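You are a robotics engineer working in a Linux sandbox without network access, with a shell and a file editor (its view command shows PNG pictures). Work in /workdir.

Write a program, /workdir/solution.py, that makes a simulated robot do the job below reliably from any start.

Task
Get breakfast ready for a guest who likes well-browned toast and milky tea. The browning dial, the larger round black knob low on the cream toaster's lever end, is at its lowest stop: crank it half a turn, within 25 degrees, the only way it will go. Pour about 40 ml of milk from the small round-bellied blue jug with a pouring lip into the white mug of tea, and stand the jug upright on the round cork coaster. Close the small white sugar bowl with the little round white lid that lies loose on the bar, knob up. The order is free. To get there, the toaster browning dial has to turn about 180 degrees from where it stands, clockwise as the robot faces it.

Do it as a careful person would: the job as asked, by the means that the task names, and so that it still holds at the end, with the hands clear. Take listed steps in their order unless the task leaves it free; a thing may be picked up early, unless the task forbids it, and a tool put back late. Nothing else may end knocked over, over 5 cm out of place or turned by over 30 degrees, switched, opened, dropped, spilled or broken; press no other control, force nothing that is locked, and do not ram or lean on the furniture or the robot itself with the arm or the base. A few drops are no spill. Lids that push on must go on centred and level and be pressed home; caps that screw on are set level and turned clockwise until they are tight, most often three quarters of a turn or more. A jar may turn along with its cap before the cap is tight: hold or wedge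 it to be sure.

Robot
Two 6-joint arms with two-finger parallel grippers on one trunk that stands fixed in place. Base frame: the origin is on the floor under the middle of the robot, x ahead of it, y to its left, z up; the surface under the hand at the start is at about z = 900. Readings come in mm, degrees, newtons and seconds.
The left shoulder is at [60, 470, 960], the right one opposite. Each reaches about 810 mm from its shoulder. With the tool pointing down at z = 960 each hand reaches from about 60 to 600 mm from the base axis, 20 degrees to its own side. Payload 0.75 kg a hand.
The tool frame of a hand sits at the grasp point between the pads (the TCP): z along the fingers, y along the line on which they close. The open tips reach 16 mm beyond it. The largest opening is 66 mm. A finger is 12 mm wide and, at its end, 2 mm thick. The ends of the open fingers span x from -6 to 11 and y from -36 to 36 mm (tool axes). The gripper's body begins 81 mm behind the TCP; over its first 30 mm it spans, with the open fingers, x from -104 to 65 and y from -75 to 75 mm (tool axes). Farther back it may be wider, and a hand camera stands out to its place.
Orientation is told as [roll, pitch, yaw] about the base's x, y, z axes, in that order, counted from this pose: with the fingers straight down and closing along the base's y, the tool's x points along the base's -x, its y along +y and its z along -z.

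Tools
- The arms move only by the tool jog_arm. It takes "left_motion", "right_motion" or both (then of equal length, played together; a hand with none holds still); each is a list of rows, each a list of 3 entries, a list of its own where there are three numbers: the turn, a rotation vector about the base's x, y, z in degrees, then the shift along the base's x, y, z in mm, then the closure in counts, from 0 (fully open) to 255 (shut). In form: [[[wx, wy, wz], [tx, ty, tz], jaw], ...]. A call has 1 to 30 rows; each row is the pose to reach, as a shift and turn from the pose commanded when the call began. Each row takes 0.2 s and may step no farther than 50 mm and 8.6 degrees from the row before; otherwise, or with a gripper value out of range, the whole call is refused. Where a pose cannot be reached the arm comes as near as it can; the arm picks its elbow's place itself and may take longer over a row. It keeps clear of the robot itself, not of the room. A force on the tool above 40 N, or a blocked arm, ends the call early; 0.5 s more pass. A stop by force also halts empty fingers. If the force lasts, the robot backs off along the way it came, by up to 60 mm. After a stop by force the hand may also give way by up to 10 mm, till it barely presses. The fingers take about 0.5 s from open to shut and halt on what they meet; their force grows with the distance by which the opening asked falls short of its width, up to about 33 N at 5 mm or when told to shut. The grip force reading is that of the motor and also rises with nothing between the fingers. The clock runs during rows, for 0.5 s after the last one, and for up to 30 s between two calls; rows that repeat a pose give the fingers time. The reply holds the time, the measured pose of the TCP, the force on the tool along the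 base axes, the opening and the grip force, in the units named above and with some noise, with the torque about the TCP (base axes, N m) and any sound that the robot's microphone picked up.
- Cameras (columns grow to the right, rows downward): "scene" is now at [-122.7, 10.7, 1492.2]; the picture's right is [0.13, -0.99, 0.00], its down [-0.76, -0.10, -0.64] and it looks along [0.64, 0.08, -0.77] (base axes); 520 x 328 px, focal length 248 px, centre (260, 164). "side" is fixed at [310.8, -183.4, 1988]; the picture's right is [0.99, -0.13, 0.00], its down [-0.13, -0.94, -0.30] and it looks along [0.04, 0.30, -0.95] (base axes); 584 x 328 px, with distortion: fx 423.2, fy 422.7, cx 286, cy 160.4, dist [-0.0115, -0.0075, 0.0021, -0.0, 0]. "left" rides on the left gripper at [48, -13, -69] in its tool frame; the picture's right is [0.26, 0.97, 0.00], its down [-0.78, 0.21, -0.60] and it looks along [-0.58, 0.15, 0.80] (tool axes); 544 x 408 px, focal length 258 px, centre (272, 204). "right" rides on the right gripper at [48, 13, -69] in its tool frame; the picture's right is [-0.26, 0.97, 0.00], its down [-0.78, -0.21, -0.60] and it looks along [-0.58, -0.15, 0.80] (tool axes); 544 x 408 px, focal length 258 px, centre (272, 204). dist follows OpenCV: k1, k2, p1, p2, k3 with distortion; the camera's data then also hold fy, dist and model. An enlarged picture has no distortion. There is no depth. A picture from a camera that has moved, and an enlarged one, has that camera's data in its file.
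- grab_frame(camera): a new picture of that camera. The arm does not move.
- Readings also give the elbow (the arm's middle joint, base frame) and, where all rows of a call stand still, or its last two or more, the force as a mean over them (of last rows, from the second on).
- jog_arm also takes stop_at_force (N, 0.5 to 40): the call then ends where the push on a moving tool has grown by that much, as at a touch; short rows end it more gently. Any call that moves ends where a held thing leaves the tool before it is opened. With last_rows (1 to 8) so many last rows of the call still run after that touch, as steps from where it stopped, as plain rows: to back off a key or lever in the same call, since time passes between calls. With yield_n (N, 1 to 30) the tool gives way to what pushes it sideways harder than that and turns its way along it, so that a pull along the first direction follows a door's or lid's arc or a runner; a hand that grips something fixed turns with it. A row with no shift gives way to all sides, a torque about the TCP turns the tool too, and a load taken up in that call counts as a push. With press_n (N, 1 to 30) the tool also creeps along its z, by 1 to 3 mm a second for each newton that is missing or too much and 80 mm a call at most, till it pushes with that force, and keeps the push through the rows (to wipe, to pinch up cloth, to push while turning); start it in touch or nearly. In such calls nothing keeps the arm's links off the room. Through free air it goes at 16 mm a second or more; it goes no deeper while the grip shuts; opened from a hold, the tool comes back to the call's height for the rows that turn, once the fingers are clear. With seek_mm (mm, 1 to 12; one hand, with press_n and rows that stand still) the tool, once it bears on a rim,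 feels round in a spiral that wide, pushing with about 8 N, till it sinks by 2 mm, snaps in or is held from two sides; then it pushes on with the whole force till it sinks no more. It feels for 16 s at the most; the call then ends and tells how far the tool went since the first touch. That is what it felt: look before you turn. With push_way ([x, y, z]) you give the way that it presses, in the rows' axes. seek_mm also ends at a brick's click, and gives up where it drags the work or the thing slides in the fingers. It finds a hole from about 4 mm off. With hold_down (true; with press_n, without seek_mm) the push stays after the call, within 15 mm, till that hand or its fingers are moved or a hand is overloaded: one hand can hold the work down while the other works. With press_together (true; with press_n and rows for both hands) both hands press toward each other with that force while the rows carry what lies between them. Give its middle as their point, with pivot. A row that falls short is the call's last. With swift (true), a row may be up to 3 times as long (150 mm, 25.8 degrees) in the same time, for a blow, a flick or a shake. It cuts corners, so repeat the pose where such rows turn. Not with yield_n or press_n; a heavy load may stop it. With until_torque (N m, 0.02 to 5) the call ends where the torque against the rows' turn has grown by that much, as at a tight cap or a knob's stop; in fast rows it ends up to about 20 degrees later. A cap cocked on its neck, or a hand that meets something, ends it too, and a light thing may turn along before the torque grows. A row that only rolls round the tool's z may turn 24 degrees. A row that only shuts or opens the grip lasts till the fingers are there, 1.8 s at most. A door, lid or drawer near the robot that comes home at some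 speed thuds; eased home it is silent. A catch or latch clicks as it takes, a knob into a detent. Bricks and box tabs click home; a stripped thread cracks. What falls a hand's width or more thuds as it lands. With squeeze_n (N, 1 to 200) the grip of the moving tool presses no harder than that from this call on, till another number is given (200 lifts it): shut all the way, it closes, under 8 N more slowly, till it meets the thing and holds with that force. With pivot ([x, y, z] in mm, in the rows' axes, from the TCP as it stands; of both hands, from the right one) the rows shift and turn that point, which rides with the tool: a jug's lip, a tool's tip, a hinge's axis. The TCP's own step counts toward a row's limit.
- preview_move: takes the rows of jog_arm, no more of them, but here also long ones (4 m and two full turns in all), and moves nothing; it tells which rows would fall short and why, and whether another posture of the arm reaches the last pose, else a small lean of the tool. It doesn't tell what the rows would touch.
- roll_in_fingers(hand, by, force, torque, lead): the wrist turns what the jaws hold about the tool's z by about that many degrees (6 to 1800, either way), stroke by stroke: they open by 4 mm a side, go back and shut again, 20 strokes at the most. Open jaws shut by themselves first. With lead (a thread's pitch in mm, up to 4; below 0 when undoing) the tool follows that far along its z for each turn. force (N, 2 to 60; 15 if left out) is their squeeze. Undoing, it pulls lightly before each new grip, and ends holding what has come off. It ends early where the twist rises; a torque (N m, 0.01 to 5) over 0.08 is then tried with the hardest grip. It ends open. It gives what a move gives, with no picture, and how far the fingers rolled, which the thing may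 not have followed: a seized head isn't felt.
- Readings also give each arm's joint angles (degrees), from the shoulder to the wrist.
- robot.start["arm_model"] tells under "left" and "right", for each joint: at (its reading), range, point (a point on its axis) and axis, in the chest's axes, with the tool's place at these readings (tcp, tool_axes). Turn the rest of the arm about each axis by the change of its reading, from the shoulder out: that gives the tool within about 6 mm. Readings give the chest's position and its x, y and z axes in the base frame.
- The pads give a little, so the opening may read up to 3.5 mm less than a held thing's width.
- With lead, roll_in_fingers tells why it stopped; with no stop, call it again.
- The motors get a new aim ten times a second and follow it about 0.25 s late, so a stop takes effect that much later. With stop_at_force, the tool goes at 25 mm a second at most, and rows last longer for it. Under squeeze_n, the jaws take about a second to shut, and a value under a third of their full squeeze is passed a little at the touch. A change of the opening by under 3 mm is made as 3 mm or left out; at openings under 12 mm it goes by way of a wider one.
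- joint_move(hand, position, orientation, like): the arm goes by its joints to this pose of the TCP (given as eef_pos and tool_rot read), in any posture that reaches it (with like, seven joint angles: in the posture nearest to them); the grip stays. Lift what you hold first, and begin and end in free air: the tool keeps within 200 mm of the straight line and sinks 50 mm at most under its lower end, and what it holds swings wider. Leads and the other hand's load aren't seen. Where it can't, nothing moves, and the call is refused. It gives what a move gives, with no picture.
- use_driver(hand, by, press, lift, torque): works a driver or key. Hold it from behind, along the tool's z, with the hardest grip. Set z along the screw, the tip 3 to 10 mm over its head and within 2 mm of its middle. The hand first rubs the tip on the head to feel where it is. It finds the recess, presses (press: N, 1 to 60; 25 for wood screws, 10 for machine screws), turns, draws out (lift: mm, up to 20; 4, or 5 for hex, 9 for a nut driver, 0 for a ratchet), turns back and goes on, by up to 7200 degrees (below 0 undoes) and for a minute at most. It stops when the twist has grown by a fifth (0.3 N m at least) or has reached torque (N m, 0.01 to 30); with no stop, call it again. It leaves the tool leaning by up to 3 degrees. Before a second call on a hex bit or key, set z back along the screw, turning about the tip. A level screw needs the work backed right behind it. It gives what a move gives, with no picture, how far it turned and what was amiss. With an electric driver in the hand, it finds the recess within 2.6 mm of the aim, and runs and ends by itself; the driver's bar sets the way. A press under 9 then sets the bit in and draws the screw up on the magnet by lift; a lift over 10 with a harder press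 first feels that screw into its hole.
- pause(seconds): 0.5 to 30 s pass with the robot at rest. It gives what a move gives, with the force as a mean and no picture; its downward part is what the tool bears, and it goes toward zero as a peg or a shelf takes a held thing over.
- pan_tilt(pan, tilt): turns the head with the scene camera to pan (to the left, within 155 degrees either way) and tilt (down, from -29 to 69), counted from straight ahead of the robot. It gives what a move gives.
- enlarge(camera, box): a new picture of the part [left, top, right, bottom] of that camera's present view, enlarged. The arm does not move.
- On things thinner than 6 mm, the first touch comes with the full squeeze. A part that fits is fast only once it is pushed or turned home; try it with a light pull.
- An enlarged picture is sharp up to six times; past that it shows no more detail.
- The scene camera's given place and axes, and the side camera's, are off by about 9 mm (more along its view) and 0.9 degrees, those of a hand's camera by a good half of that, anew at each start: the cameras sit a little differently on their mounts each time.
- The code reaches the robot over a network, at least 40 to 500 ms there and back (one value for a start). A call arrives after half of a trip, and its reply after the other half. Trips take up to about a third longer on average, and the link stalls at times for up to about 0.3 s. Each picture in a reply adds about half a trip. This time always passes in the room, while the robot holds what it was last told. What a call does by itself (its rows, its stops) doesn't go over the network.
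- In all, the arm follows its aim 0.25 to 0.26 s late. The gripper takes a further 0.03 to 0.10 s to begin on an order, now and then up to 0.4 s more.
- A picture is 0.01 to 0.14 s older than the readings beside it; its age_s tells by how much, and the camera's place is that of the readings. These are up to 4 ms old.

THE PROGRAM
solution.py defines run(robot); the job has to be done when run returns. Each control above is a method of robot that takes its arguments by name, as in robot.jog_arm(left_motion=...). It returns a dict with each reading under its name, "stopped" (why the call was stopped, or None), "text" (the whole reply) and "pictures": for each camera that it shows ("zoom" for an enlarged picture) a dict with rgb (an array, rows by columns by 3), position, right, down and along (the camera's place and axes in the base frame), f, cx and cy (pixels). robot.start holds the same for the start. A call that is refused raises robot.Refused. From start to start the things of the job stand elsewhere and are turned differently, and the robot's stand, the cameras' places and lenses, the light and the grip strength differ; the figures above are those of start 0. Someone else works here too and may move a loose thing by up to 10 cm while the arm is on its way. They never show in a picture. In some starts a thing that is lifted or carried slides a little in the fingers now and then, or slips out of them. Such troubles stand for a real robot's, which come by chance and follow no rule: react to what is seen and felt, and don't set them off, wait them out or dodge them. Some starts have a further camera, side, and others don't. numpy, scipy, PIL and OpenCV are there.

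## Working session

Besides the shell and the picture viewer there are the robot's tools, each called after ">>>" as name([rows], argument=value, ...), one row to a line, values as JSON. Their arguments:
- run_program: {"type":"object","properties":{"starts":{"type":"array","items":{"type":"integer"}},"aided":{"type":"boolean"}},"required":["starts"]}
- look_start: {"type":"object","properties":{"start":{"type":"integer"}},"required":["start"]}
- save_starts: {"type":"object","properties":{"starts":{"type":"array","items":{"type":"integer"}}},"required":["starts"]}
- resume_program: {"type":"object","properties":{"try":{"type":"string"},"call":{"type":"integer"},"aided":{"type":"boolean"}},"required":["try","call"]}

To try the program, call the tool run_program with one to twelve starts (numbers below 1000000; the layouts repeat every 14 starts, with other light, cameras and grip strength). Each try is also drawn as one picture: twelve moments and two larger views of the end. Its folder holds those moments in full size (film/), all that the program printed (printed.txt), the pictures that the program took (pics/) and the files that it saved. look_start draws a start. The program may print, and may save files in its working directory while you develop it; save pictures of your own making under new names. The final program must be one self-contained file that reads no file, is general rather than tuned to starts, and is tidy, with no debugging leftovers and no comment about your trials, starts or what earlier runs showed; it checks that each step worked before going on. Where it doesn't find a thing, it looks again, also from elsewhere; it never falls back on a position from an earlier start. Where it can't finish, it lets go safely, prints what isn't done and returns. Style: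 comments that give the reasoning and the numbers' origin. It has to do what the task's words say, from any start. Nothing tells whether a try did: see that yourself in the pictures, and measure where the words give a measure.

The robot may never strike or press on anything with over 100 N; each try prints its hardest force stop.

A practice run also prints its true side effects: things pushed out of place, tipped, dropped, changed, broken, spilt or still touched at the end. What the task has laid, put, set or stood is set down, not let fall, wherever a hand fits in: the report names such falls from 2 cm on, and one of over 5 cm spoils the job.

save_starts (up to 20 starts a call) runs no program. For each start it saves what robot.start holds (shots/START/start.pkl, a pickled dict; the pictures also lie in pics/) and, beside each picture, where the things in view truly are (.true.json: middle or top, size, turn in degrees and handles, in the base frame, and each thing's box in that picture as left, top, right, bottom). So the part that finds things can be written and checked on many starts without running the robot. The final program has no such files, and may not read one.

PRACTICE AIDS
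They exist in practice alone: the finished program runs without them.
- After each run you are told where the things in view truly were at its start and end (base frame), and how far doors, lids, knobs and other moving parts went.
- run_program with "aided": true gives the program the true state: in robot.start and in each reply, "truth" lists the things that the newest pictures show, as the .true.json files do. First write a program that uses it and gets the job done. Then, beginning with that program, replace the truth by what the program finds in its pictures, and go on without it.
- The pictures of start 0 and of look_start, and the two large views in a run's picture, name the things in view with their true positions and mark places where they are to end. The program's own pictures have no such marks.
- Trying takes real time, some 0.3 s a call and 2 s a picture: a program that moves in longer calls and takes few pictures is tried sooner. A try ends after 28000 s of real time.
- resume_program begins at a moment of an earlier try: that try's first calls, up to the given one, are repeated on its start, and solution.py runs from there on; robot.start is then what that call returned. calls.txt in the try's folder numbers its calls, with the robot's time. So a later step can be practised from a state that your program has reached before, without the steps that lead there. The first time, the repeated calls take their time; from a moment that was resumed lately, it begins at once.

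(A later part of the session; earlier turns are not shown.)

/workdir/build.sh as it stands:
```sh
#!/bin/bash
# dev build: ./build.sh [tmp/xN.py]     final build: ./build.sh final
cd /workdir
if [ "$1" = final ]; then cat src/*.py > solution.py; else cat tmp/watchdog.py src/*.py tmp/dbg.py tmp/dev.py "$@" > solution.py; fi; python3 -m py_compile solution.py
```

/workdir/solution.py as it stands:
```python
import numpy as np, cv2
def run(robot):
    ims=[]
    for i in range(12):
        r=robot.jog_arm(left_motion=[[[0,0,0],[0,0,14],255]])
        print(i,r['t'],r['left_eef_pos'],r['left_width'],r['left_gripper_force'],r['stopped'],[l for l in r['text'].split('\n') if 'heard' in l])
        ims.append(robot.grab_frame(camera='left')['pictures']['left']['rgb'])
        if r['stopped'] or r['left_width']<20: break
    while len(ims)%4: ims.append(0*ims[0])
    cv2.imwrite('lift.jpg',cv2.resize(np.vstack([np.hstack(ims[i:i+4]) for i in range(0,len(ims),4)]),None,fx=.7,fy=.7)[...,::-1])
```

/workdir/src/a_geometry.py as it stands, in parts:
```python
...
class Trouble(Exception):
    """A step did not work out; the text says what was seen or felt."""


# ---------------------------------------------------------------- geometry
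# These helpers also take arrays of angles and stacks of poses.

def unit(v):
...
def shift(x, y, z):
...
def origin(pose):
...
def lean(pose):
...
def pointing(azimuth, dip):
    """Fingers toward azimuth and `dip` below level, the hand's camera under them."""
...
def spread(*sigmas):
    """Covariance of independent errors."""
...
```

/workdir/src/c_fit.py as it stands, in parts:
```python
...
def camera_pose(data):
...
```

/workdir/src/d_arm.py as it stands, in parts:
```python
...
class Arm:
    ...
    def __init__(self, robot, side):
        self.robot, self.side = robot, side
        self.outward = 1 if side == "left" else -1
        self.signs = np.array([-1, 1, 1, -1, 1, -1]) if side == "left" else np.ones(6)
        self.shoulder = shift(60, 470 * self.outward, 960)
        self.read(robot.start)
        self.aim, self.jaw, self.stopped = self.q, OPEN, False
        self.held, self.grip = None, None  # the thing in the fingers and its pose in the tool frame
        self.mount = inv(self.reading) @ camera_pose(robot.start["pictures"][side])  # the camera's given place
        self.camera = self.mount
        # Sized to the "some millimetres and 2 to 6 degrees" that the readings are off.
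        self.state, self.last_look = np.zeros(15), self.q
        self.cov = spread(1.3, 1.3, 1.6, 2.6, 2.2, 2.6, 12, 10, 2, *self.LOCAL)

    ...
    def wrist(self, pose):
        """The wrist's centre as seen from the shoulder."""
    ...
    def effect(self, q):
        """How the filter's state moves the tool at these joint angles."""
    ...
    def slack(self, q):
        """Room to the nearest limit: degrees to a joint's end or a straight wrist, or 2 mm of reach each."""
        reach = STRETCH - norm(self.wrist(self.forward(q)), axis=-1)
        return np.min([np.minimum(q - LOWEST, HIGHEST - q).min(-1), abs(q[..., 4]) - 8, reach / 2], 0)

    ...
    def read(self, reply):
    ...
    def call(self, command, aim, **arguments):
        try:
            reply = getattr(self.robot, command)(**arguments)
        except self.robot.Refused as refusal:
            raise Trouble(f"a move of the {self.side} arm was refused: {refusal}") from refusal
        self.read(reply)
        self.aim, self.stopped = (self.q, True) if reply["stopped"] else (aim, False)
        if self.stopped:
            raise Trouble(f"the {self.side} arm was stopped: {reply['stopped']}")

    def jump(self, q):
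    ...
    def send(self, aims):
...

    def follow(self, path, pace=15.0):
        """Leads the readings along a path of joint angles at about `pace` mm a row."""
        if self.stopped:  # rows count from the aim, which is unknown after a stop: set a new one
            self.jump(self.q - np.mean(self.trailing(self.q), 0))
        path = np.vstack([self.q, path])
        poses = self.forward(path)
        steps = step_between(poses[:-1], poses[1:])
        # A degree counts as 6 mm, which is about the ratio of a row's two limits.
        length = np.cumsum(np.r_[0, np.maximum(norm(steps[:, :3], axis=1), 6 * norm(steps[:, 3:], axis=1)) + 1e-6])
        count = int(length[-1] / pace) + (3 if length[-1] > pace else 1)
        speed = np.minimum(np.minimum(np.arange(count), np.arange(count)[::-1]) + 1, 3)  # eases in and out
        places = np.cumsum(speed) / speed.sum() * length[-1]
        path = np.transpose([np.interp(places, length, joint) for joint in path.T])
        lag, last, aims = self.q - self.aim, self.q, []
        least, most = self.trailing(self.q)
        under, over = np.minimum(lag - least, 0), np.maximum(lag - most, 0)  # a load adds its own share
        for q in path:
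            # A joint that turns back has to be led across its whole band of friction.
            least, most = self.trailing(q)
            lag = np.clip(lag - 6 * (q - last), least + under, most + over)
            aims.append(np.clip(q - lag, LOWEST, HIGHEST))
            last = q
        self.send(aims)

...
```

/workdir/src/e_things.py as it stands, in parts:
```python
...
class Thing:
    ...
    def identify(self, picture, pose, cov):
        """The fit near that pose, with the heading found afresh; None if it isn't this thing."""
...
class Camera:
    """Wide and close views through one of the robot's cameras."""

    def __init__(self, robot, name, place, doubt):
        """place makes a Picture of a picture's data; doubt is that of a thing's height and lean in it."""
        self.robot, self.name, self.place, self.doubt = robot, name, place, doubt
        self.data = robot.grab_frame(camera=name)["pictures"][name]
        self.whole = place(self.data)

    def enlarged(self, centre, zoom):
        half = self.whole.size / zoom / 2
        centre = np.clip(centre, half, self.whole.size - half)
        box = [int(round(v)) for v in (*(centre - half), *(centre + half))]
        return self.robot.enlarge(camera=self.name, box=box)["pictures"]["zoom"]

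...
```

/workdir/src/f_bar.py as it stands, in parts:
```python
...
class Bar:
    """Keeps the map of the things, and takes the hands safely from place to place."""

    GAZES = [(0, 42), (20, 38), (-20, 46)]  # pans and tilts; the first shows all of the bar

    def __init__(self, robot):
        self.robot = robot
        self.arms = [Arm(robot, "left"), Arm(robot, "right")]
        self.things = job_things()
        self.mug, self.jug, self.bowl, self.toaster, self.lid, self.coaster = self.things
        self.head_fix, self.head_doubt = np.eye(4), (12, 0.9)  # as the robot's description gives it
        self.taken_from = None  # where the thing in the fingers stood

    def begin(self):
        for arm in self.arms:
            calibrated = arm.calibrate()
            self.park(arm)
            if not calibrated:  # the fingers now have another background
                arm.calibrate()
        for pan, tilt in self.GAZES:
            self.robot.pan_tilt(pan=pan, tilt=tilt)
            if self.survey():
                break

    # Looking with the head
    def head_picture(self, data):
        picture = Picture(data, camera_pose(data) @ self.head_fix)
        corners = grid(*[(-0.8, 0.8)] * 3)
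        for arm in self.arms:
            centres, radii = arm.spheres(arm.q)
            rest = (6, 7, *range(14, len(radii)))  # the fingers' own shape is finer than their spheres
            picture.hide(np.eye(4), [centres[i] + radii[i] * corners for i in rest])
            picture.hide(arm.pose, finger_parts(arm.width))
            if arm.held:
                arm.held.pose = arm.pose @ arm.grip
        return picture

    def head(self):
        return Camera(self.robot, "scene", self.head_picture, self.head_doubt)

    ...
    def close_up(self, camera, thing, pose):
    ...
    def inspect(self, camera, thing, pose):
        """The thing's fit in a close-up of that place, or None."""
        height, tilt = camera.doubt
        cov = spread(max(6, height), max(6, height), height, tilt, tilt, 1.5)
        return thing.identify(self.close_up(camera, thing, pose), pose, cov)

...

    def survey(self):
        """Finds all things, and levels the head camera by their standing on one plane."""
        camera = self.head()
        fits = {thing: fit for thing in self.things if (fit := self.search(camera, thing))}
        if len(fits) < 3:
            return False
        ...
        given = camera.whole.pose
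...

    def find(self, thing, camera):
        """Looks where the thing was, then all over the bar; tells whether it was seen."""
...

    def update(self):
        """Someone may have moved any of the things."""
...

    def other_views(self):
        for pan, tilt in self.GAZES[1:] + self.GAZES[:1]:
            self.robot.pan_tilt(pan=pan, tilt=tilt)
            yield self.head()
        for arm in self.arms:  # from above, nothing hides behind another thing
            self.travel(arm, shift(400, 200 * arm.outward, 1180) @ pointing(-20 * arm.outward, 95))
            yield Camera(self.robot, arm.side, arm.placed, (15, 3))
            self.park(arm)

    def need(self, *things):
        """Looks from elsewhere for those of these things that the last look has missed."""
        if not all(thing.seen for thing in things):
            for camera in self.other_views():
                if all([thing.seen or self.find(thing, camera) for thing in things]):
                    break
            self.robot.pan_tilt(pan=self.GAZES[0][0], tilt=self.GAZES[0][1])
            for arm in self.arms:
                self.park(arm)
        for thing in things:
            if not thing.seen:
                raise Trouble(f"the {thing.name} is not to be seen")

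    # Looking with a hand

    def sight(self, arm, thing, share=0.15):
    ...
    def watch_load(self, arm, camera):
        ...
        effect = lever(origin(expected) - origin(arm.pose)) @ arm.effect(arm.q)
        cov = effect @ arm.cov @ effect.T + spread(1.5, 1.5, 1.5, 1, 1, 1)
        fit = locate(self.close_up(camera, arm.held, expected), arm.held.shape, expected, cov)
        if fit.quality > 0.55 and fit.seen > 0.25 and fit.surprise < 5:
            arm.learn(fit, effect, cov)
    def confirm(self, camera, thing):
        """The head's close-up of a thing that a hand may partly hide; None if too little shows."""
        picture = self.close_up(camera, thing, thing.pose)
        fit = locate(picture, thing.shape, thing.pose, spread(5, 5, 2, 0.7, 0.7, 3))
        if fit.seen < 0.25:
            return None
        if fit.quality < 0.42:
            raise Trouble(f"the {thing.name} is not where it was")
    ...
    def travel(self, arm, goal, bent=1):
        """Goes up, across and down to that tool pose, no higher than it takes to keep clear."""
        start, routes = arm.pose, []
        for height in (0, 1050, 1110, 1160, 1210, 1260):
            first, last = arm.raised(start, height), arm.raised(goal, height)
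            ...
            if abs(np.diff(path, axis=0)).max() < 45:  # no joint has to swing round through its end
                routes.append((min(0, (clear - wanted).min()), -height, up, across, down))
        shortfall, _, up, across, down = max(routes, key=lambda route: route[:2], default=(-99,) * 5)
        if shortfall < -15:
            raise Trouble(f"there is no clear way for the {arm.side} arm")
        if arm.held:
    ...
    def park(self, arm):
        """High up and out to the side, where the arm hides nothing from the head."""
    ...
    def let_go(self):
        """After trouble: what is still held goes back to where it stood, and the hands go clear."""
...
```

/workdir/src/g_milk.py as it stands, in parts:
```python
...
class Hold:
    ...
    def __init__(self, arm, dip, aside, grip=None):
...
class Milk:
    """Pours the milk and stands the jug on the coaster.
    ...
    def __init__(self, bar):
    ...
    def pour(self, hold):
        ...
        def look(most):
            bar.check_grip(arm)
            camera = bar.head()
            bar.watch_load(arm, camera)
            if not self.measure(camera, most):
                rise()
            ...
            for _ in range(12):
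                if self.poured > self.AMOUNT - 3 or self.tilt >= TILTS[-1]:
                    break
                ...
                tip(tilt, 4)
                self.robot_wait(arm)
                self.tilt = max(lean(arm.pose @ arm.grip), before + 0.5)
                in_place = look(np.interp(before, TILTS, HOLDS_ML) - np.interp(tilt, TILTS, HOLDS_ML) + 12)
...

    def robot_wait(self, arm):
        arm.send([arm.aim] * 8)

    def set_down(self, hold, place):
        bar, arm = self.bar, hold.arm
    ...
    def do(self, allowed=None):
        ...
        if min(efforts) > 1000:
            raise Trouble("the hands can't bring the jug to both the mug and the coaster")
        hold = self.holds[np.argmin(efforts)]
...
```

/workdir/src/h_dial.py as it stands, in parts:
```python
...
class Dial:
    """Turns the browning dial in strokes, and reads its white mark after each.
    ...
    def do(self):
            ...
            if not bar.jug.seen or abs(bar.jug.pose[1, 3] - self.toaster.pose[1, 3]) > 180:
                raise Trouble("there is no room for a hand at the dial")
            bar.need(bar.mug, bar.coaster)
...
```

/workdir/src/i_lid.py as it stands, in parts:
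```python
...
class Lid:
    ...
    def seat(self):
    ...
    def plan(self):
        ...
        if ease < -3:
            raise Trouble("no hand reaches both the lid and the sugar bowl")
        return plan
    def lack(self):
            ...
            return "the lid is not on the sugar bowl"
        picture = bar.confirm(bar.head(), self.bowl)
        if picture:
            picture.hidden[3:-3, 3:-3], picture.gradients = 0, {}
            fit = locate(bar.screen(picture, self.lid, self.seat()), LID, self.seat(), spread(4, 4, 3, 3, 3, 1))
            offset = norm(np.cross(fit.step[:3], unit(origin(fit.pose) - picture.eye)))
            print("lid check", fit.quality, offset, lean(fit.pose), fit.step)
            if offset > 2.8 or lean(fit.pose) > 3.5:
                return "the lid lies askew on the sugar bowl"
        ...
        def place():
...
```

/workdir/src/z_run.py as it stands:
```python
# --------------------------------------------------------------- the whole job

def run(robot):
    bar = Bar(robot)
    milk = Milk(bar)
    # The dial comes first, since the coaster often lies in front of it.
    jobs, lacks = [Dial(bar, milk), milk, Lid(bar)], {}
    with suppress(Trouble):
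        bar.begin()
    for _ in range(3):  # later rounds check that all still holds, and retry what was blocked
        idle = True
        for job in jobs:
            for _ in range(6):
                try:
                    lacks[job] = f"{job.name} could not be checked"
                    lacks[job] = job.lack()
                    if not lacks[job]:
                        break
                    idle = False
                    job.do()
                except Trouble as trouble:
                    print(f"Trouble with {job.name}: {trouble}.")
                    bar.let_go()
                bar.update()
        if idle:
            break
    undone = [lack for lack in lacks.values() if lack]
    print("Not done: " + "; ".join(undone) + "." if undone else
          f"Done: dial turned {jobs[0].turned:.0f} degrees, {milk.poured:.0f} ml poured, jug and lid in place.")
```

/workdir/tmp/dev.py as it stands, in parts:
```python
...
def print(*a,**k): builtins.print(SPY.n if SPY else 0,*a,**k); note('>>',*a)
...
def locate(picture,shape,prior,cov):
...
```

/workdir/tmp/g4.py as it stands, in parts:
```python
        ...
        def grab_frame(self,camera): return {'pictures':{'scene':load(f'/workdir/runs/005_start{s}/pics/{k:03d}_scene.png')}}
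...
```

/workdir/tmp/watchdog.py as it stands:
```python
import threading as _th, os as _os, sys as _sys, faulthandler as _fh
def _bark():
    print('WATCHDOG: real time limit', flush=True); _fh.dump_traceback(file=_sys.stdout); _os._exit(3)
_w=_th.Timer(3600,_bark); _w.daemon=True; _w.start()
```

View /workdir/tmp/m.png

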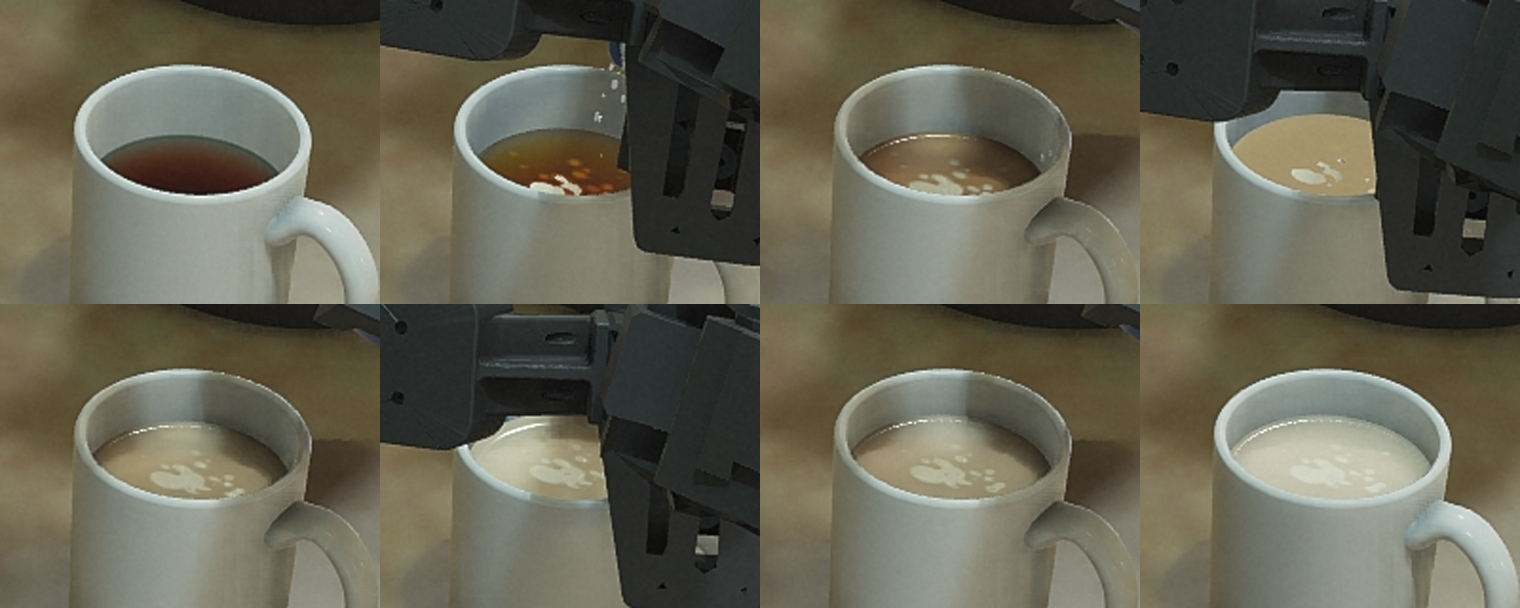

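```bash
cd /workdir && cp -r src old/src_011 && python3 - <<'E'
import re
def sub(f,a,b,n=1):
    s=open(f).read(); assert s.count(a)>=1,(f,a[:60]); open(f,'w').write(s.replace(a,b) if n==0 else s.replace(a,b,n))
def between(f,a,b,new):
    s=open(f).read(); i=s.index(a); j=s.index(b,i); open(f,'w').write(s[:i]+new+s[j:])
A,C,D,E_,F,G,H,I,Z=['src/'+n+'.py' for n in 'a_geometry c_fit d_arm e_things f_bar g_milk h_dial i_lid z_run'.split()]
sub(A,'''    """A step did not work out; the text says what was seen or felt."""
''','''    """A step did not work out; the text says what was seen or felt."""


class Blocked(Trouble):
    """Trying again is of no use until something else has changed."""
''')
# --- arm
sub(D,"self.aim, self.jaw, self.stopped = self.q, OPEN, False","self.aim, self.jaw, self.stopped = self.q, OPEN, None")
sub(D,"spread(1.3, 1.3, 1.6, 2.6, 2.2, 2.6, 12, 10, 2, *self.LOCAL)","spread(1.3, 1.3, 1.6, 2.6, 2.2, 2.6, 16, 12, 2, *self.LOCAL)")
sub(D,'''        self.aim, self.stopped = (self.q, True) if reply["stopped"] else (aim, False)
        if self.stopped:
            raise Trouble(f"the {self.side} arm was stopped: {reply['stopped']}")
''','''        self.stopped = reply["stopped"]
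        self.aim = self.q if self.stopped else aim
        if self.stopped:
            raise Trouble(f"the {self.side} arm was stopped: {self.stopped}")
''')
sub(D,'''    def follow(self, path, pace=15.0):
        """Leads the readings along a path of joint angles at about `pace` mm a row."""
        if self.stopped:''','''    def follow(self, path, pace=15.0):
        """Leads the readings along a path of joint angles at about `pace` mm a row.

        Near full stretch the joints' friction alone reads as up to 40 N, which
        stops the arm in free air. There, and only there, it goes on more slowly.
        """
        path = np.atleast_2d(path)
        for tries_left in (2, 1, 0):
            try:
                return self.lead(path, pace)
            except Trouble:
                if not (tries_left and "force" in (self.stopped or "") and norm(self.wrist(self.reading)) > 550):
                    raise
                path, pace = path[min(norm(path - self.q, axis=1).argmin() + 1, len(path) - 1):], pace / 2

    def lead(self, path, pace):
        if self.stopped:''')
sub(D,"or 2 mm of reach each","or 2.5 mm of reach each"); sub(D,"reach / 2], 0)","reach / 2.5], 0)")
# --- camera
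between(E_,'''    def __init__(self, robot, name, place, doubt):''','''    def enlarged''','''    def __init__(self, robot, name, place, lean):
        """place makes a Picture of a picture's data; lean is the degrees by which its axes may be off."""
        self.robot, self.name, self.place, self.lean = robot, name, place, lean
        self.data = robot.grab_frame(camera=name)["pictures"][name]
        self.whole = place(self.data)

    def doubt(self, pose, aside, turned):
        """Covariance of a thing's pose in these pictures, given how far it may be shifted and turned.

        Along the line of sight, the camera's own error and the blur of the
        edges, which changes a thing's size by up to 2 %, add about 16 mm.
        """
        ray = np.r_[unit(origin(pose) - self.whole.eye), 0, 0, 0]
        return spread(aside, aside, aside / 2, self.lean, self.lean, turned) + 16 ** 2 * np.outer(ray, ray)

''')
# --- bar
sub(F,'''        self.head_fix, self.head_doubt = np.eye(4), (12, 0.9)  # as the robot's description gives it
''','')
sub(F,'''        for pan, tilt in self.GAZES:
            self.robot.pan_tilt(pan=pan, tilt=tilt)
            if self.survey():
                break
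''','''        self.robot.pan_tilt(**self.GAZES[0])
        self.update()
''')
sub(F,"GAZES = [(0, 42), (20, 38), (-20, 46)]  # pans and tilts; the first shows all of the bar",
 '''GAZES = [{"pan": 0, "tilt": 42}, {"pan": 20, "tilt": 38}, {"pan": -20, "tilt": 46}]  # the first shows all of the bar''')
sub(F,"camera_pose(data) @ self.head_fix)","camera_pose(data))")
sub(F,"self.head_picture, self.head_doubt)","self.head_picture, 0.9)")
sub(F,'''        height, tilt = camera.doubt
        cov = spread(max(6, height), max(6, height), height, tilt, tilt, 1.5)
        return thing.identify(self.close_up(camera, thing, pose), pose, cov)''','''        return thing.identify(self.close_up(camera, thing, pose), pose, camera.doubt(pose, 7, 1.5))''')
between(F,"    def survey(self):","    def find(self","")
between(F,"    def other_views(self):","    # Looking with a hand",'''    def other_views(self):
        for gaze in self.GAZES[1:]:
            self.robot.pan_tilt(**gaze)
            yield self.head()
        for arm in self.arms:  # from above, nothing hides behind another thing
            self.travel(arm, shift(320, 240 * arm.outward, 1150) @ pointing(-25 * arm.outward, 90))
            yield Camera(self.robot, arm.side, arm.placed, 3)
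            self.park(arm)

    def need(self, *things):
        """Looks from elsewhere for those of these things that the last look has missed."""
        if not all(thing.seen for thing in things):
            with suppress(Trouble):
                for camera in self.other_views():
                    if all([thing.seen or self.find(thing, camera) for thing in things]):
                        break
            self.robot.pan_tilt(**self.GAZES[0])
            for arm in self.arms:
                self.park(arm)
        for thing in things:
            if not thing.seen:
                raise Blocked(f"the {thing.name} is not to be seen")

''')
sub(F,"cov = effect @ arm.cov @ effect.T + spread(1.5, 1.5, 1.5, 1, 1, 1)","cov = effect @ arm.cov @ effect.T + camera.doubt(expected, 1.5, 1)")
sub(F,"if fit.quality > 0.55 and fit.seen > 0.25 and fit.surprise < 5:","if fit.quality > 0.5 and fit.seen > 0.25 and fit.surprise < 5:")
sub(F,"fit = locate(picture, thing.shape, thing.pose, spread(5, 5, 2, 0.7, 0.7, 3))","fit = locate(picture, thing.shape, thing.pose, camera.doubt(thing.pose, 5, 3))")
sub(F,"        if fit.quality < 0.42:","        if fit.quality < 0.33:  # the arm's shadow alone brings it down to 0.45")
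sub(F,"for height in (0, 1050, 1110, 1160, 1210, 1260):","for height in (0, *range(1025, 1280, 25)):")
sub(F,'''                routes.append((min(0, (clear - wanted).min()), -height, up, across, down))
''','''                routes.append((min(0, (clear - wanted).min()), -height, up, across, down))
                if routes[-1][0] == 0:
                    break
''')
# --- milk
sub(G,"if self.poured > self.AMOUNT - 3 or","if self.poured > self.AMOUNT - 2 or")
sub(G,"                self.robot_wait(arm)\n","                arm.send([arm.aim] * 8)  # 2 s for the stream to end\n")
between(G,"    def robot_wait","    def set_down","")
sub(G,'raise Trouble("the hands can\'t','raise Blocked("the hands can\'t')
sub(H,'raise Trouble("there is no room','raise Blocked("there is no room')
sub(I,'raise Trouble("no hand reaches','raise Blocked("no hand reaches')
sub(I,'''            print("lid check", fit.quality, offset, lean(fit.pose), fit.step)
''','')
sub(I,"spread(4, 4, 3, 3, 3, 1))","camera.doubt(self.seat(), 4, 1) + spread(0, 0, 2, 3, 3, 0))")
sub(I,"        picture = bar.confirm(bar.head(), self.bowl)\n        if picture:","        camera = bar.head()\n        picture = bar.confirm(camera, self.bowl)\n        if picture:")
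open(Z,'w').write('''# --------------------------------------------------------------- the whole job

def work(bar, job):
    """Works at a job till a look shows it done. Tells what it still lacks, and whether a hand was put to it."""
    lack, worked = f"{job.name} could not be checked", False
    for tries_left in reversed(range(7)):  # the milk alone may need three holds
        try:
            lack = job.lack()
            if not lack or not tries_left:
                break
            job.do()
        except Blocked as blocked:
            return f"{lack} ({blocked})", worked
        except Trouble as trouble:
            print(f"Trouble with {job.name}: {trouble}.")
            bar.let_go()
        worked = True
        bar.update()
    return lack, worked


def run(robot):
    bar = Bar(robot)
    milk = Milk(bar)
    dial = Dial(bar, milk)
    with suppress(Trouble):
        bar.begin()
    for _ in range(3):  # later rounds check that all still holds, and retry what was blocked
        # The dial comes first, since the coaster often lies in front of it.
        lacks, worked = zip(*[work(bar, job) for job in (dial, milk, Lid(bar))])
        if not any(worked):
            break
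    if any(lacks):
        print(f"Not done: {'; '.join(filter(None, lacks))}.")
    else:
        print(f"Done: dial turned {dial.turned:.0f} degrees, {milk.poured:.0f} ml poured, jug and lid in place.")
''')
E
./build.sh && cd tmp && python3 h8.py
```

```text
0 14 3s l 45/47 e1.0 pour(1.3 az230 sk10) -> [386 408 906] e1.0
1 16 10s l 45/-25 e1.0 -> [480 -40 900] e1.0 | r 45/47 e1.0 pour(2.2 az300 sk20) -> [480 -40 900] e1.0 | l 45/0 e1.0 -> [464 358 906] e1.0
2 18 6s r 45/-47 e1.0 pour(1.3 az110 sk-10) -> [320   0 900] e1.0 | l 45/47 e1.0 -> [322 200 906] e1.0
3 20 11s l 45/140 e1.0 -> [360   0 900] e1.0 | r 45/-47 e1.0 pour(0.9 az130 sk0) -> [360 -40 900] e1.0 | l 45/-47 e1.0 -> [350 302 906] e1.0
4 27 10s r 45/47 e1.0 pour(3.6 az290 sk28) -> [360 -80 900] e1.0 | l 45/0 e1.0 -> [430 264 906] e1.0
5 21 4s l 45/-47 e1.0 pour(1.3 az50 sk-10) -> [297 430 906] e1.0
6 16 4s l 45/-47 e1.0 pour(2.2 az60 sk-20) -> [356 388 906] e1.0
7 25 4s l 45/47 e1.0 pour(2.3 az250 sk20) -> [438 232 906] e1.0
8 15 3s r 45/-47 e1.0 pour(3.1 az130 sk-20) -> [344 121 906] e1.0
9 28 5s r 25/-22 e1.6 pour(1.3 az120 sk-10) -> [289 221 906] e2.4
10 19 4s l 45/47 e1.0 pour(5.0 az220 sk28) -> [283 348 906] e1.0
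11 20 7s r 45/-47 e1.0 pour(4.5 az130 sk-28) -> [400 -40 900] e1.0 | l 45/-47 e1.0 -> [437 248 906] e1.0
12 20 9s l 45/-47 e1.0 -> [360 -40 900] e1.0 | r 45/-47 e1.0 pour(3.9 az140 sk-28) -> [309 135 906] e1.0
13 21 4s l 45/-47 e1.0 pour(4.6 az40 sk-28) -> [339 271 906] e1.0
```

```bash
cd /workdir && sed -i 's/Timer(3600/Timer(4800/' tmp/watchdog.py && ./build.sh && nproc
```

```text
2
```

>>> run_program(starts=[15,16,17,18,19,20,21,22,24,26,27])

```text
start 15: the program ran to its end; ended at 1023 s after 832 calls; force stops 41, the hardest at 40 N; side effects: none; picture: runs/013_start15/film.png
truly, at the start (base frame, mm): sugar bowl lid middle [563.0, -334.0, 918.0], turned 166.0 degrees; sugar bowl middle [457.0, -187.0, 932.0], turned -51.0 degrees; toaster browning dial middle [632.0, 250.0, 938.0], turned to 0.0 degrees (shut 0.0, open 250.0); milk jug middle [460.0, 144.0, 950.0], turned -121.0 degrees; mug middle [604.0, -106.0, 947.0], turned -10.0 degrees; coaster middle [464.0, 358.0, 903.0], turned -145.0 degrees; slice of bread middle [489.0, -530.0, 913.0]; side plate middle [490.0, -530.0, 910.0], turned -90.0 degrees
truly, at the end (base frame, mm): sugar bowl lid middle [458.0, -187.0, 976.0], turned -173.0 degrees; sugar bowl middle [457.0, -187.0, 932.0], turned -51.0 degrees; toaster browning dial middle [630.0, 252.0, 938.0], turned to 178.0 degrees (shut 0.0, open 250.0); milk jug middle [471.0, 375.0, 956.0], turned 75.0 degrees; mug middle [604.0, -106.0, 947.0], turned -10.0 degrees; coaster middle [464.0, 357.0, 903.0], turned -145.0 degrees; slice of bread middle [489.0, -530.0, 913.0]; side plate middle [490.0, -530.0, 910.0], turned -90.0 degrees
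truly, parts that move: toaster browning dial turns from 0 (shut) to 250 (open) degrees: 0 at the start, 0 to 178 on the way, 178 at the end; toaster lever slides from 0 (shut) to 76 (open) mm: -0 at the start, -0 to -0 on the way, -0 at the end; top bar drawer slides from 0 (shut) to 390 (open) mm: 0 at the start, 0 to 0 on the way, 0 at the end; dial turns from 0 (shut) to 355 (open) degrees: 0 at the start, 0 to 0 on the way, 0 at the end; toaster cancel button slides from 0 (shut) to 2 (open) mm: -0 at the start, -0 to -0 on the way, -0 at the end; middle bar drawer slides from 0 (shut) to 390 (open) mm: 0 at the start, 0 to 0 on the way, 0 at the end; kettle switch turns from 0 (shut) to 14 (open) degrees: 0 at the start, 0 to 0 on the way, 0 at the end; kettle lid turns from 0 (shut) to 82 (open) degrees: -0 at the start, -0 to -0 on the way, -0 at the end
ed in row 4 (right hand): the force on the tool passed its limit at 40 N (the readings are from after the stop); the commanded pose is now the measured one
625 STOPPED stopped in row 5 (right hand): the force on the tool passed its limit at 40 N (the readings are from after the stop); the commanded pose is now the measured one
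627 STOPPED stopped in row 5 (right hand): the force on the tool passed its limit at 40 N (the readings are from after the stop); the commanded pose is now the measured one
651 take jug right [449.6 -42.2] dip 45 aside 47
666 pour [  2.1 310.   10. ]
667 STOPPED stopped in row 7 (right hand): the held thing left the tool; the commanded pose is now the measured one
667 Trouble with the milk: the right arm was stopped: stopped in row 7 (right hand): the held thing left the tool; the commanded pose is now the measured one.
682 take jug right [463.3 -49.3] dip 45 aside 47
695 pour [  2.1 310.   10. ]
696 STOPPED stopped in row 30 (right hand): the force on the tool passed its limit at 40 N (the readings are from after the stop); the commanded pose is now the measured one
702 STOPPED stopped in row 19 (right hand): the force on the tool passed its limit at 40 N (the readings are from after the stop); the commanded pose is now the measured one
704 STOPPED stopped in row 18 (right hand): the force on the tool passed its limit at 40 N (the readings are from after the stop); the commanded pose is now the measured one
711 STOPPED stopped in row 7 (right hand): the force on the tool passed its limit at 40 N (the readings are from after the stop); the commanded pose is now the measured one
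723 STOPPED stopped in row 3 (right hand): the force on the tool passed its limit at 40 N (the readings are from after the stop); the commanded pose is now the measured one
734 STOPPED stopped in row 6 (right hand): the force on the tool passed its limit at 40 N (the readings are from after the stop); the commanded pose is now the measured one
736 STOPPED stopped in row 10 (right hand): the force on the tool passed its limit at 40 N (the readings are from after the stop); the commanded pose is now the measured one
752 poured 38.8 tilt 75.3
754 STOPPED stopped in row 5 (right hand): the force on the tool passed its limit at 40 N (the readings are from after the stop); the commanded pose is now the measured one
781 take jug left [440.1 -40.9] dip 45 aside 0
831 Done: dial turned 182 degrees, 40 ml poured, jug and lid in place.
831 robot t 1018 real 2463 cpu 118

start 16: the program ran to its end; ended at 399 s after 283 calls; force stops 0; side effects: none; picture: runs/013_start16/film.png
truly, at the start (base frame, mm): sugar bowl lid middle [529.0, -284.0, 918.0], turned 165.0 degrees; sugar bowl middle [339.0, -270.0, 932.0], turned -90.0 degrees; toaster browning dial middle [532.0, 150.0, 938.0], turned to 0.0 degrees (shut 0.0, open 250.0); milk jug middle [361.0, -109.0, 950.0], turned -55.0 degrees; mug middle [579.0, -174.0, 947.0], turned 170.0 degrees; coaster middle [322.0, 200.0, 903.0], turned 148.0 degrees
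truly, at the end (base frame, mm): sugar bowl lid middle [339.0, -269.0, 976.0], turned -174.0 degrees; sugar bowl middle [339.0, -270.0, 932.0], turned -90.0 degrees; toaster browning dial middle [532.0, 149.0, 938.0], turned to 182.0 degrees (shut 0.0, open 250.0); milk jug middle [344.0, 206.0, 956.0], turned 14.0 degrees; mug middle [579.0, -174.0, 947.0], turned 170.0 degrees; coaster middle [323.0, 199.0, 903.0], turned 148.0 degrees; slice of bread middle [389.0, -630.0, 913.0]; side plate middle [390.0, -630.0, 910.0], turned -90.0 degrees; tealight middle [560.0, -710.0, 908.0], turned -90.0 degrees; teaspoon middle [615.0, -440.0, 907.0], turned -82.0 degrees
truly, parts that move: toaster browning dial turns from 0 (shut) to 250 (open) degrees: 0 at the start, 0 to 182 on the way, 182 at the end; toaster lever slides from 0 (shut) to 76 (open) mm: -0 at the start, -0 to -0 on the way, -0 at the end; top bar drawer slides from 0 (shut) to 390 (open) mm: 0 at the start, 0 to 0 on the way, 0 at the end; dial turns from 0 (shut) to 355 (open) degrees: 0 at the start, 0 to 0 on the way, 0 at the end; toaster cancel button slides from 0 (shut) to 2 (open) mm: -0 at the start, -0 to -0 on the way, -0 at the end; middle bar drawer slides from 0 (shut) to 390 (open) mm: 0 at the start, 0 to 0 on the way, 0 at the end; kettle switch turns from 0 (shut) to 14 (open) degrees: 0 at the start, 0 to 0 on the way, 0 at the end; kettle lid turns from 0 (shut) to 82 (open) degrees: -0 at the start, -0 to -0 on the way, -0 at the end
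82 take jug right [336.1 -84.3] dip 45 aside -47
98 pour [  1.3 120.  -10. ]
172 poured 40.6 tilt 74.6
195 take jug left [319.8 -78.9] dip 45 aside 140
234 take lid right [ 510.7 -268. ] dip 70 aside -160
283 Done: dial turned 182 degrees, 39 ml poured, jug and lid in place.
283 robot t 391 real 1468 cpu 40

start 17: the program ran to its end; ended at 651 s after 525 calls; force stops 0; side effects: none; picture: runs/013_start17/film.png
truly, at the start (base frame, mm): sugar bowl lid middle [630.0, -250.0, 918.0], turned 73.0 degrees; sugar bowl middle [332.0, -162.0, 932.0], turned -64.0 degrees; toaster browning dial middle [582.0, 200.0, 938.0], turned to 0.0 degrees (shut 0.0, open 250.0); milk jug middle [503.0, 55.0, 950.0], turned 36.0 degrees; mug middle [482.0, -101.0, 947.0], turned 30.0 degrees; coaster middle [350.0, 302.0, 903.0], turned 152.0 degrees; slice of bread middle [439.0, -580.0, 913.0]; side plate middle [440.0, -580.0, 910.0], turned -90.0 degrees; tealight middle [610.0, -660.0, 908.0], turned -90.0 degrees
truly, at the end (base frame, mm): sugar bowl lid middle [332.0, -161.0, 976.0], turned 95.0 degrees; sugar bowl middle [332.0, -162.0, 932.0], turned -64.0 degrees; toaster browning dial middle [582.0, 198.0, 938.0], turned to 178.2 degrees (shut 0.0, open 250.0); milk jug middle [364.0, 316.0, 956.0], turned 48.0 degrees; mug middle [482.0, -101.0, 947.0], turned 30.0 degrees; coaster middle [350.0, 302.0, 903.0], turned 152.0 degrees; slice of bread middle [439.0, -580.0, 913.0]; side plate middle [440.0, -580.0, 910.0], turned -90.0 degrees
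truly, parts that move: toaster browning dial turns from 0 (shut) to 250 (open) degrees: 0 at the start, 0 to 178.2 on the way, 178.2 at the end; toaster lever slides from 0 (shut) to 76 (open) mm: -0 at the start, -0 to -0 on the way, -0 at the end; top bar drawer slides from 0 (shut) to 390 (open) mm: 0 at the start, 0 to 0 on the way, 0 at the end; dial turns from 0 (shut) to 355 (open) degrees: 0 at the start, 0 to 0 on the way, 0 at the end; toaster cancel button slides from 0 (shut) to 2 (open) mm: -0 at the start, -0 to -0 on the way, -0 at the end; middle bar drawer slides from 0 (shut) to 390 (open) mm: 0 at the start, 0 to 0 on the way, 0 at the end; kettle switch turns from 0 (shut) to 14 (open) degrees: 0 at the start, 0 to 0 on the way, 0 at the end; kettle lid turns from 0 (shut) to 82 (open) degrees: -0 at the start, -0 to -0 on the way, -0 at the end
80 take jug left [489.3  47. ] dip 45 aside 140
127 take jug right [386.5  26.3] dip 45 aside -47
144 pour [  0.9 130.    0. ]
184 poured 38.8 tilt 66.1
210 take jug left [362.7 -38.4] dip 45 aside -47
256 take jug left [348.8 310.1] dip 45 aside 0
292 take jug right [362.4 -40.9] dip 45 aside 47
310 pour [  0.9 320.    0. ]
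327 poured 43.3 tilt 66.1
354 take jug left [360.8 -40.9] dip 45 aside 0
369 STOPPED stopped in row 15 (left hand): the held thing left the tool; the commanded pose is now the measured one
369 Trouble with the milk: the left arm was stopped: stopped in row 15 (left hand): the held thing left the tool; the commanded pose is now the measured one.
388 take lid right [ 634.7 -250.8] dip 60 aside -160
399 Trouble with the lid: the lid is not where it was.
414 take lid right [ 554.  -286.2] dip 60 aside -160
425 STOPPED stopped in row 5 (right hand): the held thing left the tool; the commanded pose is now the measured one
425 Trouble with the lid: the right arm was stopped: stopped in row 5 (right hand): the held thing left the tool; the commanded pose is now the measured one.
438 take lid right [ 553.6 -285.8] dip 60 aside -160
481 take jug left [388.8   3.4] dip 45 aside 0
525 Done: dial turned 181 degrees, 43 ml poured, jug and lid in place.
525 robot t 645 real 1912 cpu 88

start 18: the program ran to its end; ended at 731 s after 595 calls; force stops 23, the hardest at 40 N; side effects: none; picture: runs/013_start18/film.png
truly, at the start (base frame, mm): sugar bowl lid middle [511.0, -360.0, 918.0], turned 115.0 degrees; sugar bowl middle [313.0, -361.0, 932.0], turned 25.0 degrees; toaster browning dial middle [532.0, 150.0, 938.0], turned to 0.0 degrees (shut 0.0, open 250.0); milk jug middle [428.0, -67.0, 950.0], turned -145.0 degrees; mug middle [677.0, -158.0, 947.0], turned -13.0 degrees; coaster middle [430.0, 264.0, 903.0], turned -59.0 degrees; slice of bread middle [389.0, -630.0, 913.0]; side plate middle [390.0, -630.0, 910.0], turned -90.0 degrees; teaspoon middle [615.0, -440.0, 907.0], turned -82.0 degrees; tealight middle [560.0, -710.0, 908.0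], turned -90.0 degrees
truly, at the end (base frame, mm): sugar bowl lid middle [314.0, -361.0, 976.0], turned 118.0 degrees; sugar bowl middle [314.0, -361.0, 932.0], turned 26.0 degrees; toaster browning dial middle [532.0, 150.0, 938.0], turned to 180.1 degrees (shut 0.0, open 250.0); milk jug middle [440.0, 282.0, 956.0], turned 77.0 degrees; mug middle [677.0, -158.0, 947.0], turned -13.0 degrees; coaster middle [430.0, 263.0, 903.0], turned -58.0 degrees; slice of bread middle [389.0, -630.0, 913.0]; side plate middle [390.0, -630.0, 910.0], turned -90.0 degrees
truly, parts that move: toaster browning dial turns from 0 (shut) to 250 (open) degrees: 0 at the start, 0 to 180.1 on the way, 180.1 at the end; toaster cancel button slides from 0 (shut) to 2 (open) mm: -0 at the start, -0 to -0 on the way, -0 at the end; toaster lever slides from 0 (shut) to 76 (open) mm: -0 at the start, -0 to -0 on the way, -0 at the end; top bar drawer slides from 0 (shut) to 390 (open) mm: 0 at the start, 0 to 0 on the way, 0 at the end; dial turns from 0 (shut) to 355 (open) degrees: 0 at the start, 0 to 0 on the way, 0 at the end; middle bar drawer slides from 0 (shut) to 390 (open) mm: 0 at the start, 0 to 0 on the way, 0 at the end; kettle switch turns from 0 (shut) to 14 (open) degrees: 0 at the start, 0 to 0 on the way, 0 at the end; kettle lid turns from 0 (shut) to 82 (open) degrees: -0 at the start, -0 to -0 on the way, -0 at the end
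it at 40 N (the readings are from after the stop); the commanded pose is now the measured one.
290 take jug right [438.7 -60.2] dip 45 aside 47
303 pour [  4.1 290.   28. ]
338 STOPPED stopped in row 11 (right hand): the force on the tool passed its limit at 40 N (the readings are from after the stop); the commanded pose is now the measured one
340 STOPPED stopped in row 6 (right hand): the force on the tool passed its limit at 40 N (the readings are from after the stop); the commanded pose is now the measured one
342 STOPPED stopped in row 7 (right hand): the force on the tool passed its limit at 40 N (the readings are from after the stop); the commanded pose is now the measured one
345 STOPPED stopped in row 5 (right hand): the force on the tool passed its limit at 40 N (the readings are from after the stop); the commanded pose is now the measured one
347 STOPPED stopped in row 4 (right hand): the force on the tool passed its limit at 40 N (the readings are from after the stop); the commanded pose is now the measured one
349 STOPPED stopped in row 5 (right hand): the force on the tool passed its limit at 40 N (the readings are from after the stop); the commanded pose is now the measured one
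349 Trouble with the milk: the right arm was stopped: stopped in row 5 (right hand): the force on the tool passed its limit at 40 N (the readings are from after the stop); the commanded pose is now the measured one.
352 STOPPED stopped in row 3 (right hand): the force on the tool passed its limit at 40 N (the readings are from after the stop); the commanded pose is now the measured one
354 STOPPED stopped in row 3 (right hand): the force on the tool passed its limit at 40 N (the readings are from after the stop); the commanded pose is now the measured one
356 STOPPED stopped in row 5 (right hand): the force on the tool passed its limit at 40 N (the readings are from after the stop); the commanded pose is now the measured one
380 take jug right [436.9 -61. ] dip 45 aside 47
396 pour [  4.1 290.   28. ]
420 Trouble with the milk: a move of the right arm was refused: row 3 steps farther than a row can; nothing moved.
441 take jug right [436.8 -61. ] dip 45 aside 0
480 take lid right [ 511.5 -363.9] dip 60 aside -170
486 Trouble with the lid: the lid is not where it was.
501 take lid right [ 523.1 -274.3] dip 60 aside -160
543 take jug left [360.2 -78.8] dip 45 aside 0
593 Done: dial turned 182 degrees, 36 ml poured, jug and lid in place.
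593 robot t 726 real 2020 cpu 89

start 19: the program ran to its end; ended at 540 s after 337 calls; force stops 0; side effects: none; picture: runs/013_start19/film.png
truly, at the start (base frame, mm): sugar bowl lid middle [470.0, -245.0, 918.0], turned -132.0 degrees; sugar bowl middle [483.0, -42.0, 932.0], turned -87.0 degrees; toaster browning dial middle [532.0, 350.0, 938.0], turned to 0.0 degrees (shut 0.0, open 250.0); milk jug middle [414.0, 157.0, 950.0], turned -90.0 degrees; mug middle [554.0, 123.0, 947.0], turned 148.0 degrees; coaster middle [297.0, 430.0, 903.0], turned -116.0 degrees; slice of bread middle [389.0, -430.0, 913.0]; side plate middle [390.0, -430.0, 910.0], turned -90.0 degrees; tealight middle [560.0, -510.0, 908.0], turned -90.0 degrees; toaster cancel button middle [535.0, 410.0, 938.0], slid to -0.0 (shut 0.0, open 2.0); toaster lever middle [641.0, 380.0, 1026.0], slid to -0.0 (shut 0.0, open 76.0); kitchen scale middle [550.0, -750.0, 909.0], turned -90.0 degrees
truly, at the end (base frame, mm): sugar bowl lid middle [484.0, -42.0, 976.0], turned -122.0 degrees; sugar bowl middle [483.0, -42.0, 932.0], turned -87.0 degrees; toaster browning dial middle [530.0, 352.0, 938.0], turned to 177.3 degrees (shut 0.0, open 250.0); milk jug middle [295.0, 447.0, 956.0], turned 121.0 degrees; mug middle [554.0, 123.0, 947.0], turned 148.0 degrees; coaster middle [298.0, 429.0, 903.0], turned -116.0 degrees; slice of bread middle [389.0, -430.0, 913.0]; side plate middle [390.0, -430.0, 910.0], turned -90.0 degrees; tealight middle [560.0, -510.0, 908.0], turned -90.0 degrees; toaster lever middle [640.0, 381.0, 1026.0], slid to -0.0 (shut 0.0, open 76.0)
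truly, parts that move: toaster browning dial turns from 0 (shut) to 250 (open) degrees: 0 at the start, 0 to 177.3 on the way, 177.3 at the end; toaster cancel button slides from 0 (shut) to 2 (open) mm: -0 at the start, -0 to -0 on the way, -0 at the end; toaster lever slides from 0 (shut) to 76 (open) mm: -0 at the start, -0 to -0 on the way, -0 at the end; kitchen scale tare button slides from 0 (shut) to 2 (open) mm: -0 at the start, -0 to -0 on the way, -0 at the end; top bar drawer slides from 0 (shut) to 390 (open) mm: 0 at the start, 0 to 0 on the way, 0 at the end; dial turns from 0 (shut) to 355 (open) degrees: 0 at the start, 0 to 0 on the way, 0 at the end; middle bar drawer slides from 0 (shut) to 390 (open) mm: 0 at the start, 0 to 0 on the way, 0 at the end; kettle switch turns from 0 (shut) to 14 (open) degrees: 0 at the start, 0 to 0 on the way, 0 at the end
69 take jug left [419.6 169.8] dip 45 aside -47
86 pour [  1.4  50.  -10. ]
208 Trouble with the milk: a move of the left arm was refused: row 4 steps farther than a row can; nothing moved.
228 take jug left [421.  168.9] dip 45 aside -47
279 take lid right [ 474.2 -249.2] dip 60 aside -150
336 Done: dial turned 182 degrees, 36 ml poured, jug and lid in place.
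336 robot t 537 real 1730 cpu 41

start 20: the program ran to its end; ended at 557 s after 399 calls; force stops 7, the hardest at 40 N; side effects: none; picture: runs/013_start20/film.png
truly, at the start (base frame, mm): sugar bowl lid middle [450.0, -212.0, 918.0], turned 73.0 degrees; sugar bowl middle [436.0, -55.0, 932.0], turned 61.0 degrees; toaster browning dial middle [582.0, 350.0, 938.0], turned to 0.0 degrees (shut 0.0, open 250.0); milk jug middle [380.0, 186.0, 950.0], turned -126.0 degrees; mug middle [558.0, 75.0, 947.0], turned -178.0 degrees; coaster middle [356.0, 388.0, 903.0], turned -64.0 degrees; slice of bread middle [439.0, -430.0, 913.0]; side plate middle [440.0, -430.0, 910.0], turned -90.0 degrees; tealight middle [610.0, -510.0, 908.0], turned -90.0 degrees; toaster cancel button middle [585.0, 410.0, 938.0], slid to -0.0 (shut 0.0, open 2.0)
truly, at the end (base frame, mm): sugar bowl lid middle [436.0, -55.0, 976.0], turned 93.0 degrees; sugar bowl middle [436.0, -55.0, 932.0], turned 62.0 degrees; toaster browning dial middle [581.0, 353.0, 938.0], turned to 178.2 degrees (shut 0.0, open 250.0); milk jug middle [352.0, 405.0, 956.0], turned 107.0 degrees; mug middle [558.0, 75.0, 947.0], turned -177.0 degrees; coaster middle [356.0, 388.0, 903.0], turned -64.0 degrees; slice of bread middle [439.0, -430.0, 913.0]; side plate middle [440.0, -430.0, 910.0], turned -90.0 degrees; tealight middle [610.0, -510.0, 908.0], turned -90.0 degrees
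truly, parts that move: toaster browning dial turns from 0 (shut) to 250 (open) degrees: 0 at the start, 0 to 178.2 on the way, 178.2 at the end; toaster cancel button slides from 0 (shut) to 2 (open) mm: -0 at the start, -0 to -0 on the way, -0 at the end; toaster lever slides from 0 (shut) to 76 (open) mm: -0 at the start, -0 to -0 on the way, -0 at the end; top bar drawer slides from 0 (shut) to 390 (open) mm: 0 at the start, 0 to 0 on the way, 0 at the end; dial turns from 0 (shut) to 355 (open) degrees: 0 at the start, 0 to 0 on the way, 0 at the end; middle bar drawer slides from 0 (shut) to 390 (open) mm: 0 at the start, 0 to 0 on the way, 0 at the end; kettle switch turns from 0 (shut) to 14 (open) degrees: 0 at the start, 0 to 0 on the way, 0 at the end; kettle lid turns from 0 (shut) to 82 (open) degrees: -0 at the start, -0 to -0 on the way, -0 at the end
75 take jug left [392.1 191.3] dip 45 aside -47
91 pour [  2.3  50.  -20. ]
120 STOPPED stopped in row 3 (left hand): the force on the tool passed its limit at 40 N (the readings are from after the stop); the commanded pose is now the measured one
138 STOPPED stopped in row 3 (left hand): the force on the tool passed its limit at 40 N (the readings are from after the stop); the commanded pose is now the measured one
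141 Trouble with the milk: a move of the left arm was refused: row 4 steps farther than a row can; nothing moved.
162 take jug left [388.8 195.3] dip 45 aside -47
179 pour [  2.2  50.  -20. ]
205 STOPPED stopped in row 3 (left hand): the force on the tool passed its limit at 40 N (the readings are from after the stop); the commanded pose is now the measured one
223 STOPPED stopped in row 3 (left hand): the force on the tool passed its limit at 40 N (the readings are from after the stop); the commanded pose is now the measured one
241 STOPPED stopped in row 3 (left hand): the force on the tool passed its limit at 40 N (the readings are from after the stop); the commanded pose is now the measured one
244 Trouble with the milk: a move of the left arm was refused: row 4 steps farther than a row can; nothing moved.
264 take jug left [391.  198.2] dip 45 aside -47
278 pour [  2.2  50.  -20. ]
303 STOPPED stopped in row 3 (left hand): the force on the tool passed its limit at 40 N (the readings are from after the stop); the commanded pose is now the measured one
321 STOPPED stopped in row 3 (left hand): the force on the tool passed its limit at 40 N (the readings are from after the stop); the commanded pose is now the measured one
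324 poured 42.4 tilt 70.2
350 take lid right [ 447.6 -224.2] dip 60 aside -150
397 Done: dial turned 182 degrees, 42 ml poured, jug and lid in place.
397 robot t 552 real 1689 cpu 50

start 21: the program ran to its end; ended at 1072 s after 801 calls; force stops 44, the hardest at 40 N; side effects: milk jug tipped; spilled 93 ml or g; milk jug was dropped, not set down; something was spilt; picture: runs/013_start21/film.png
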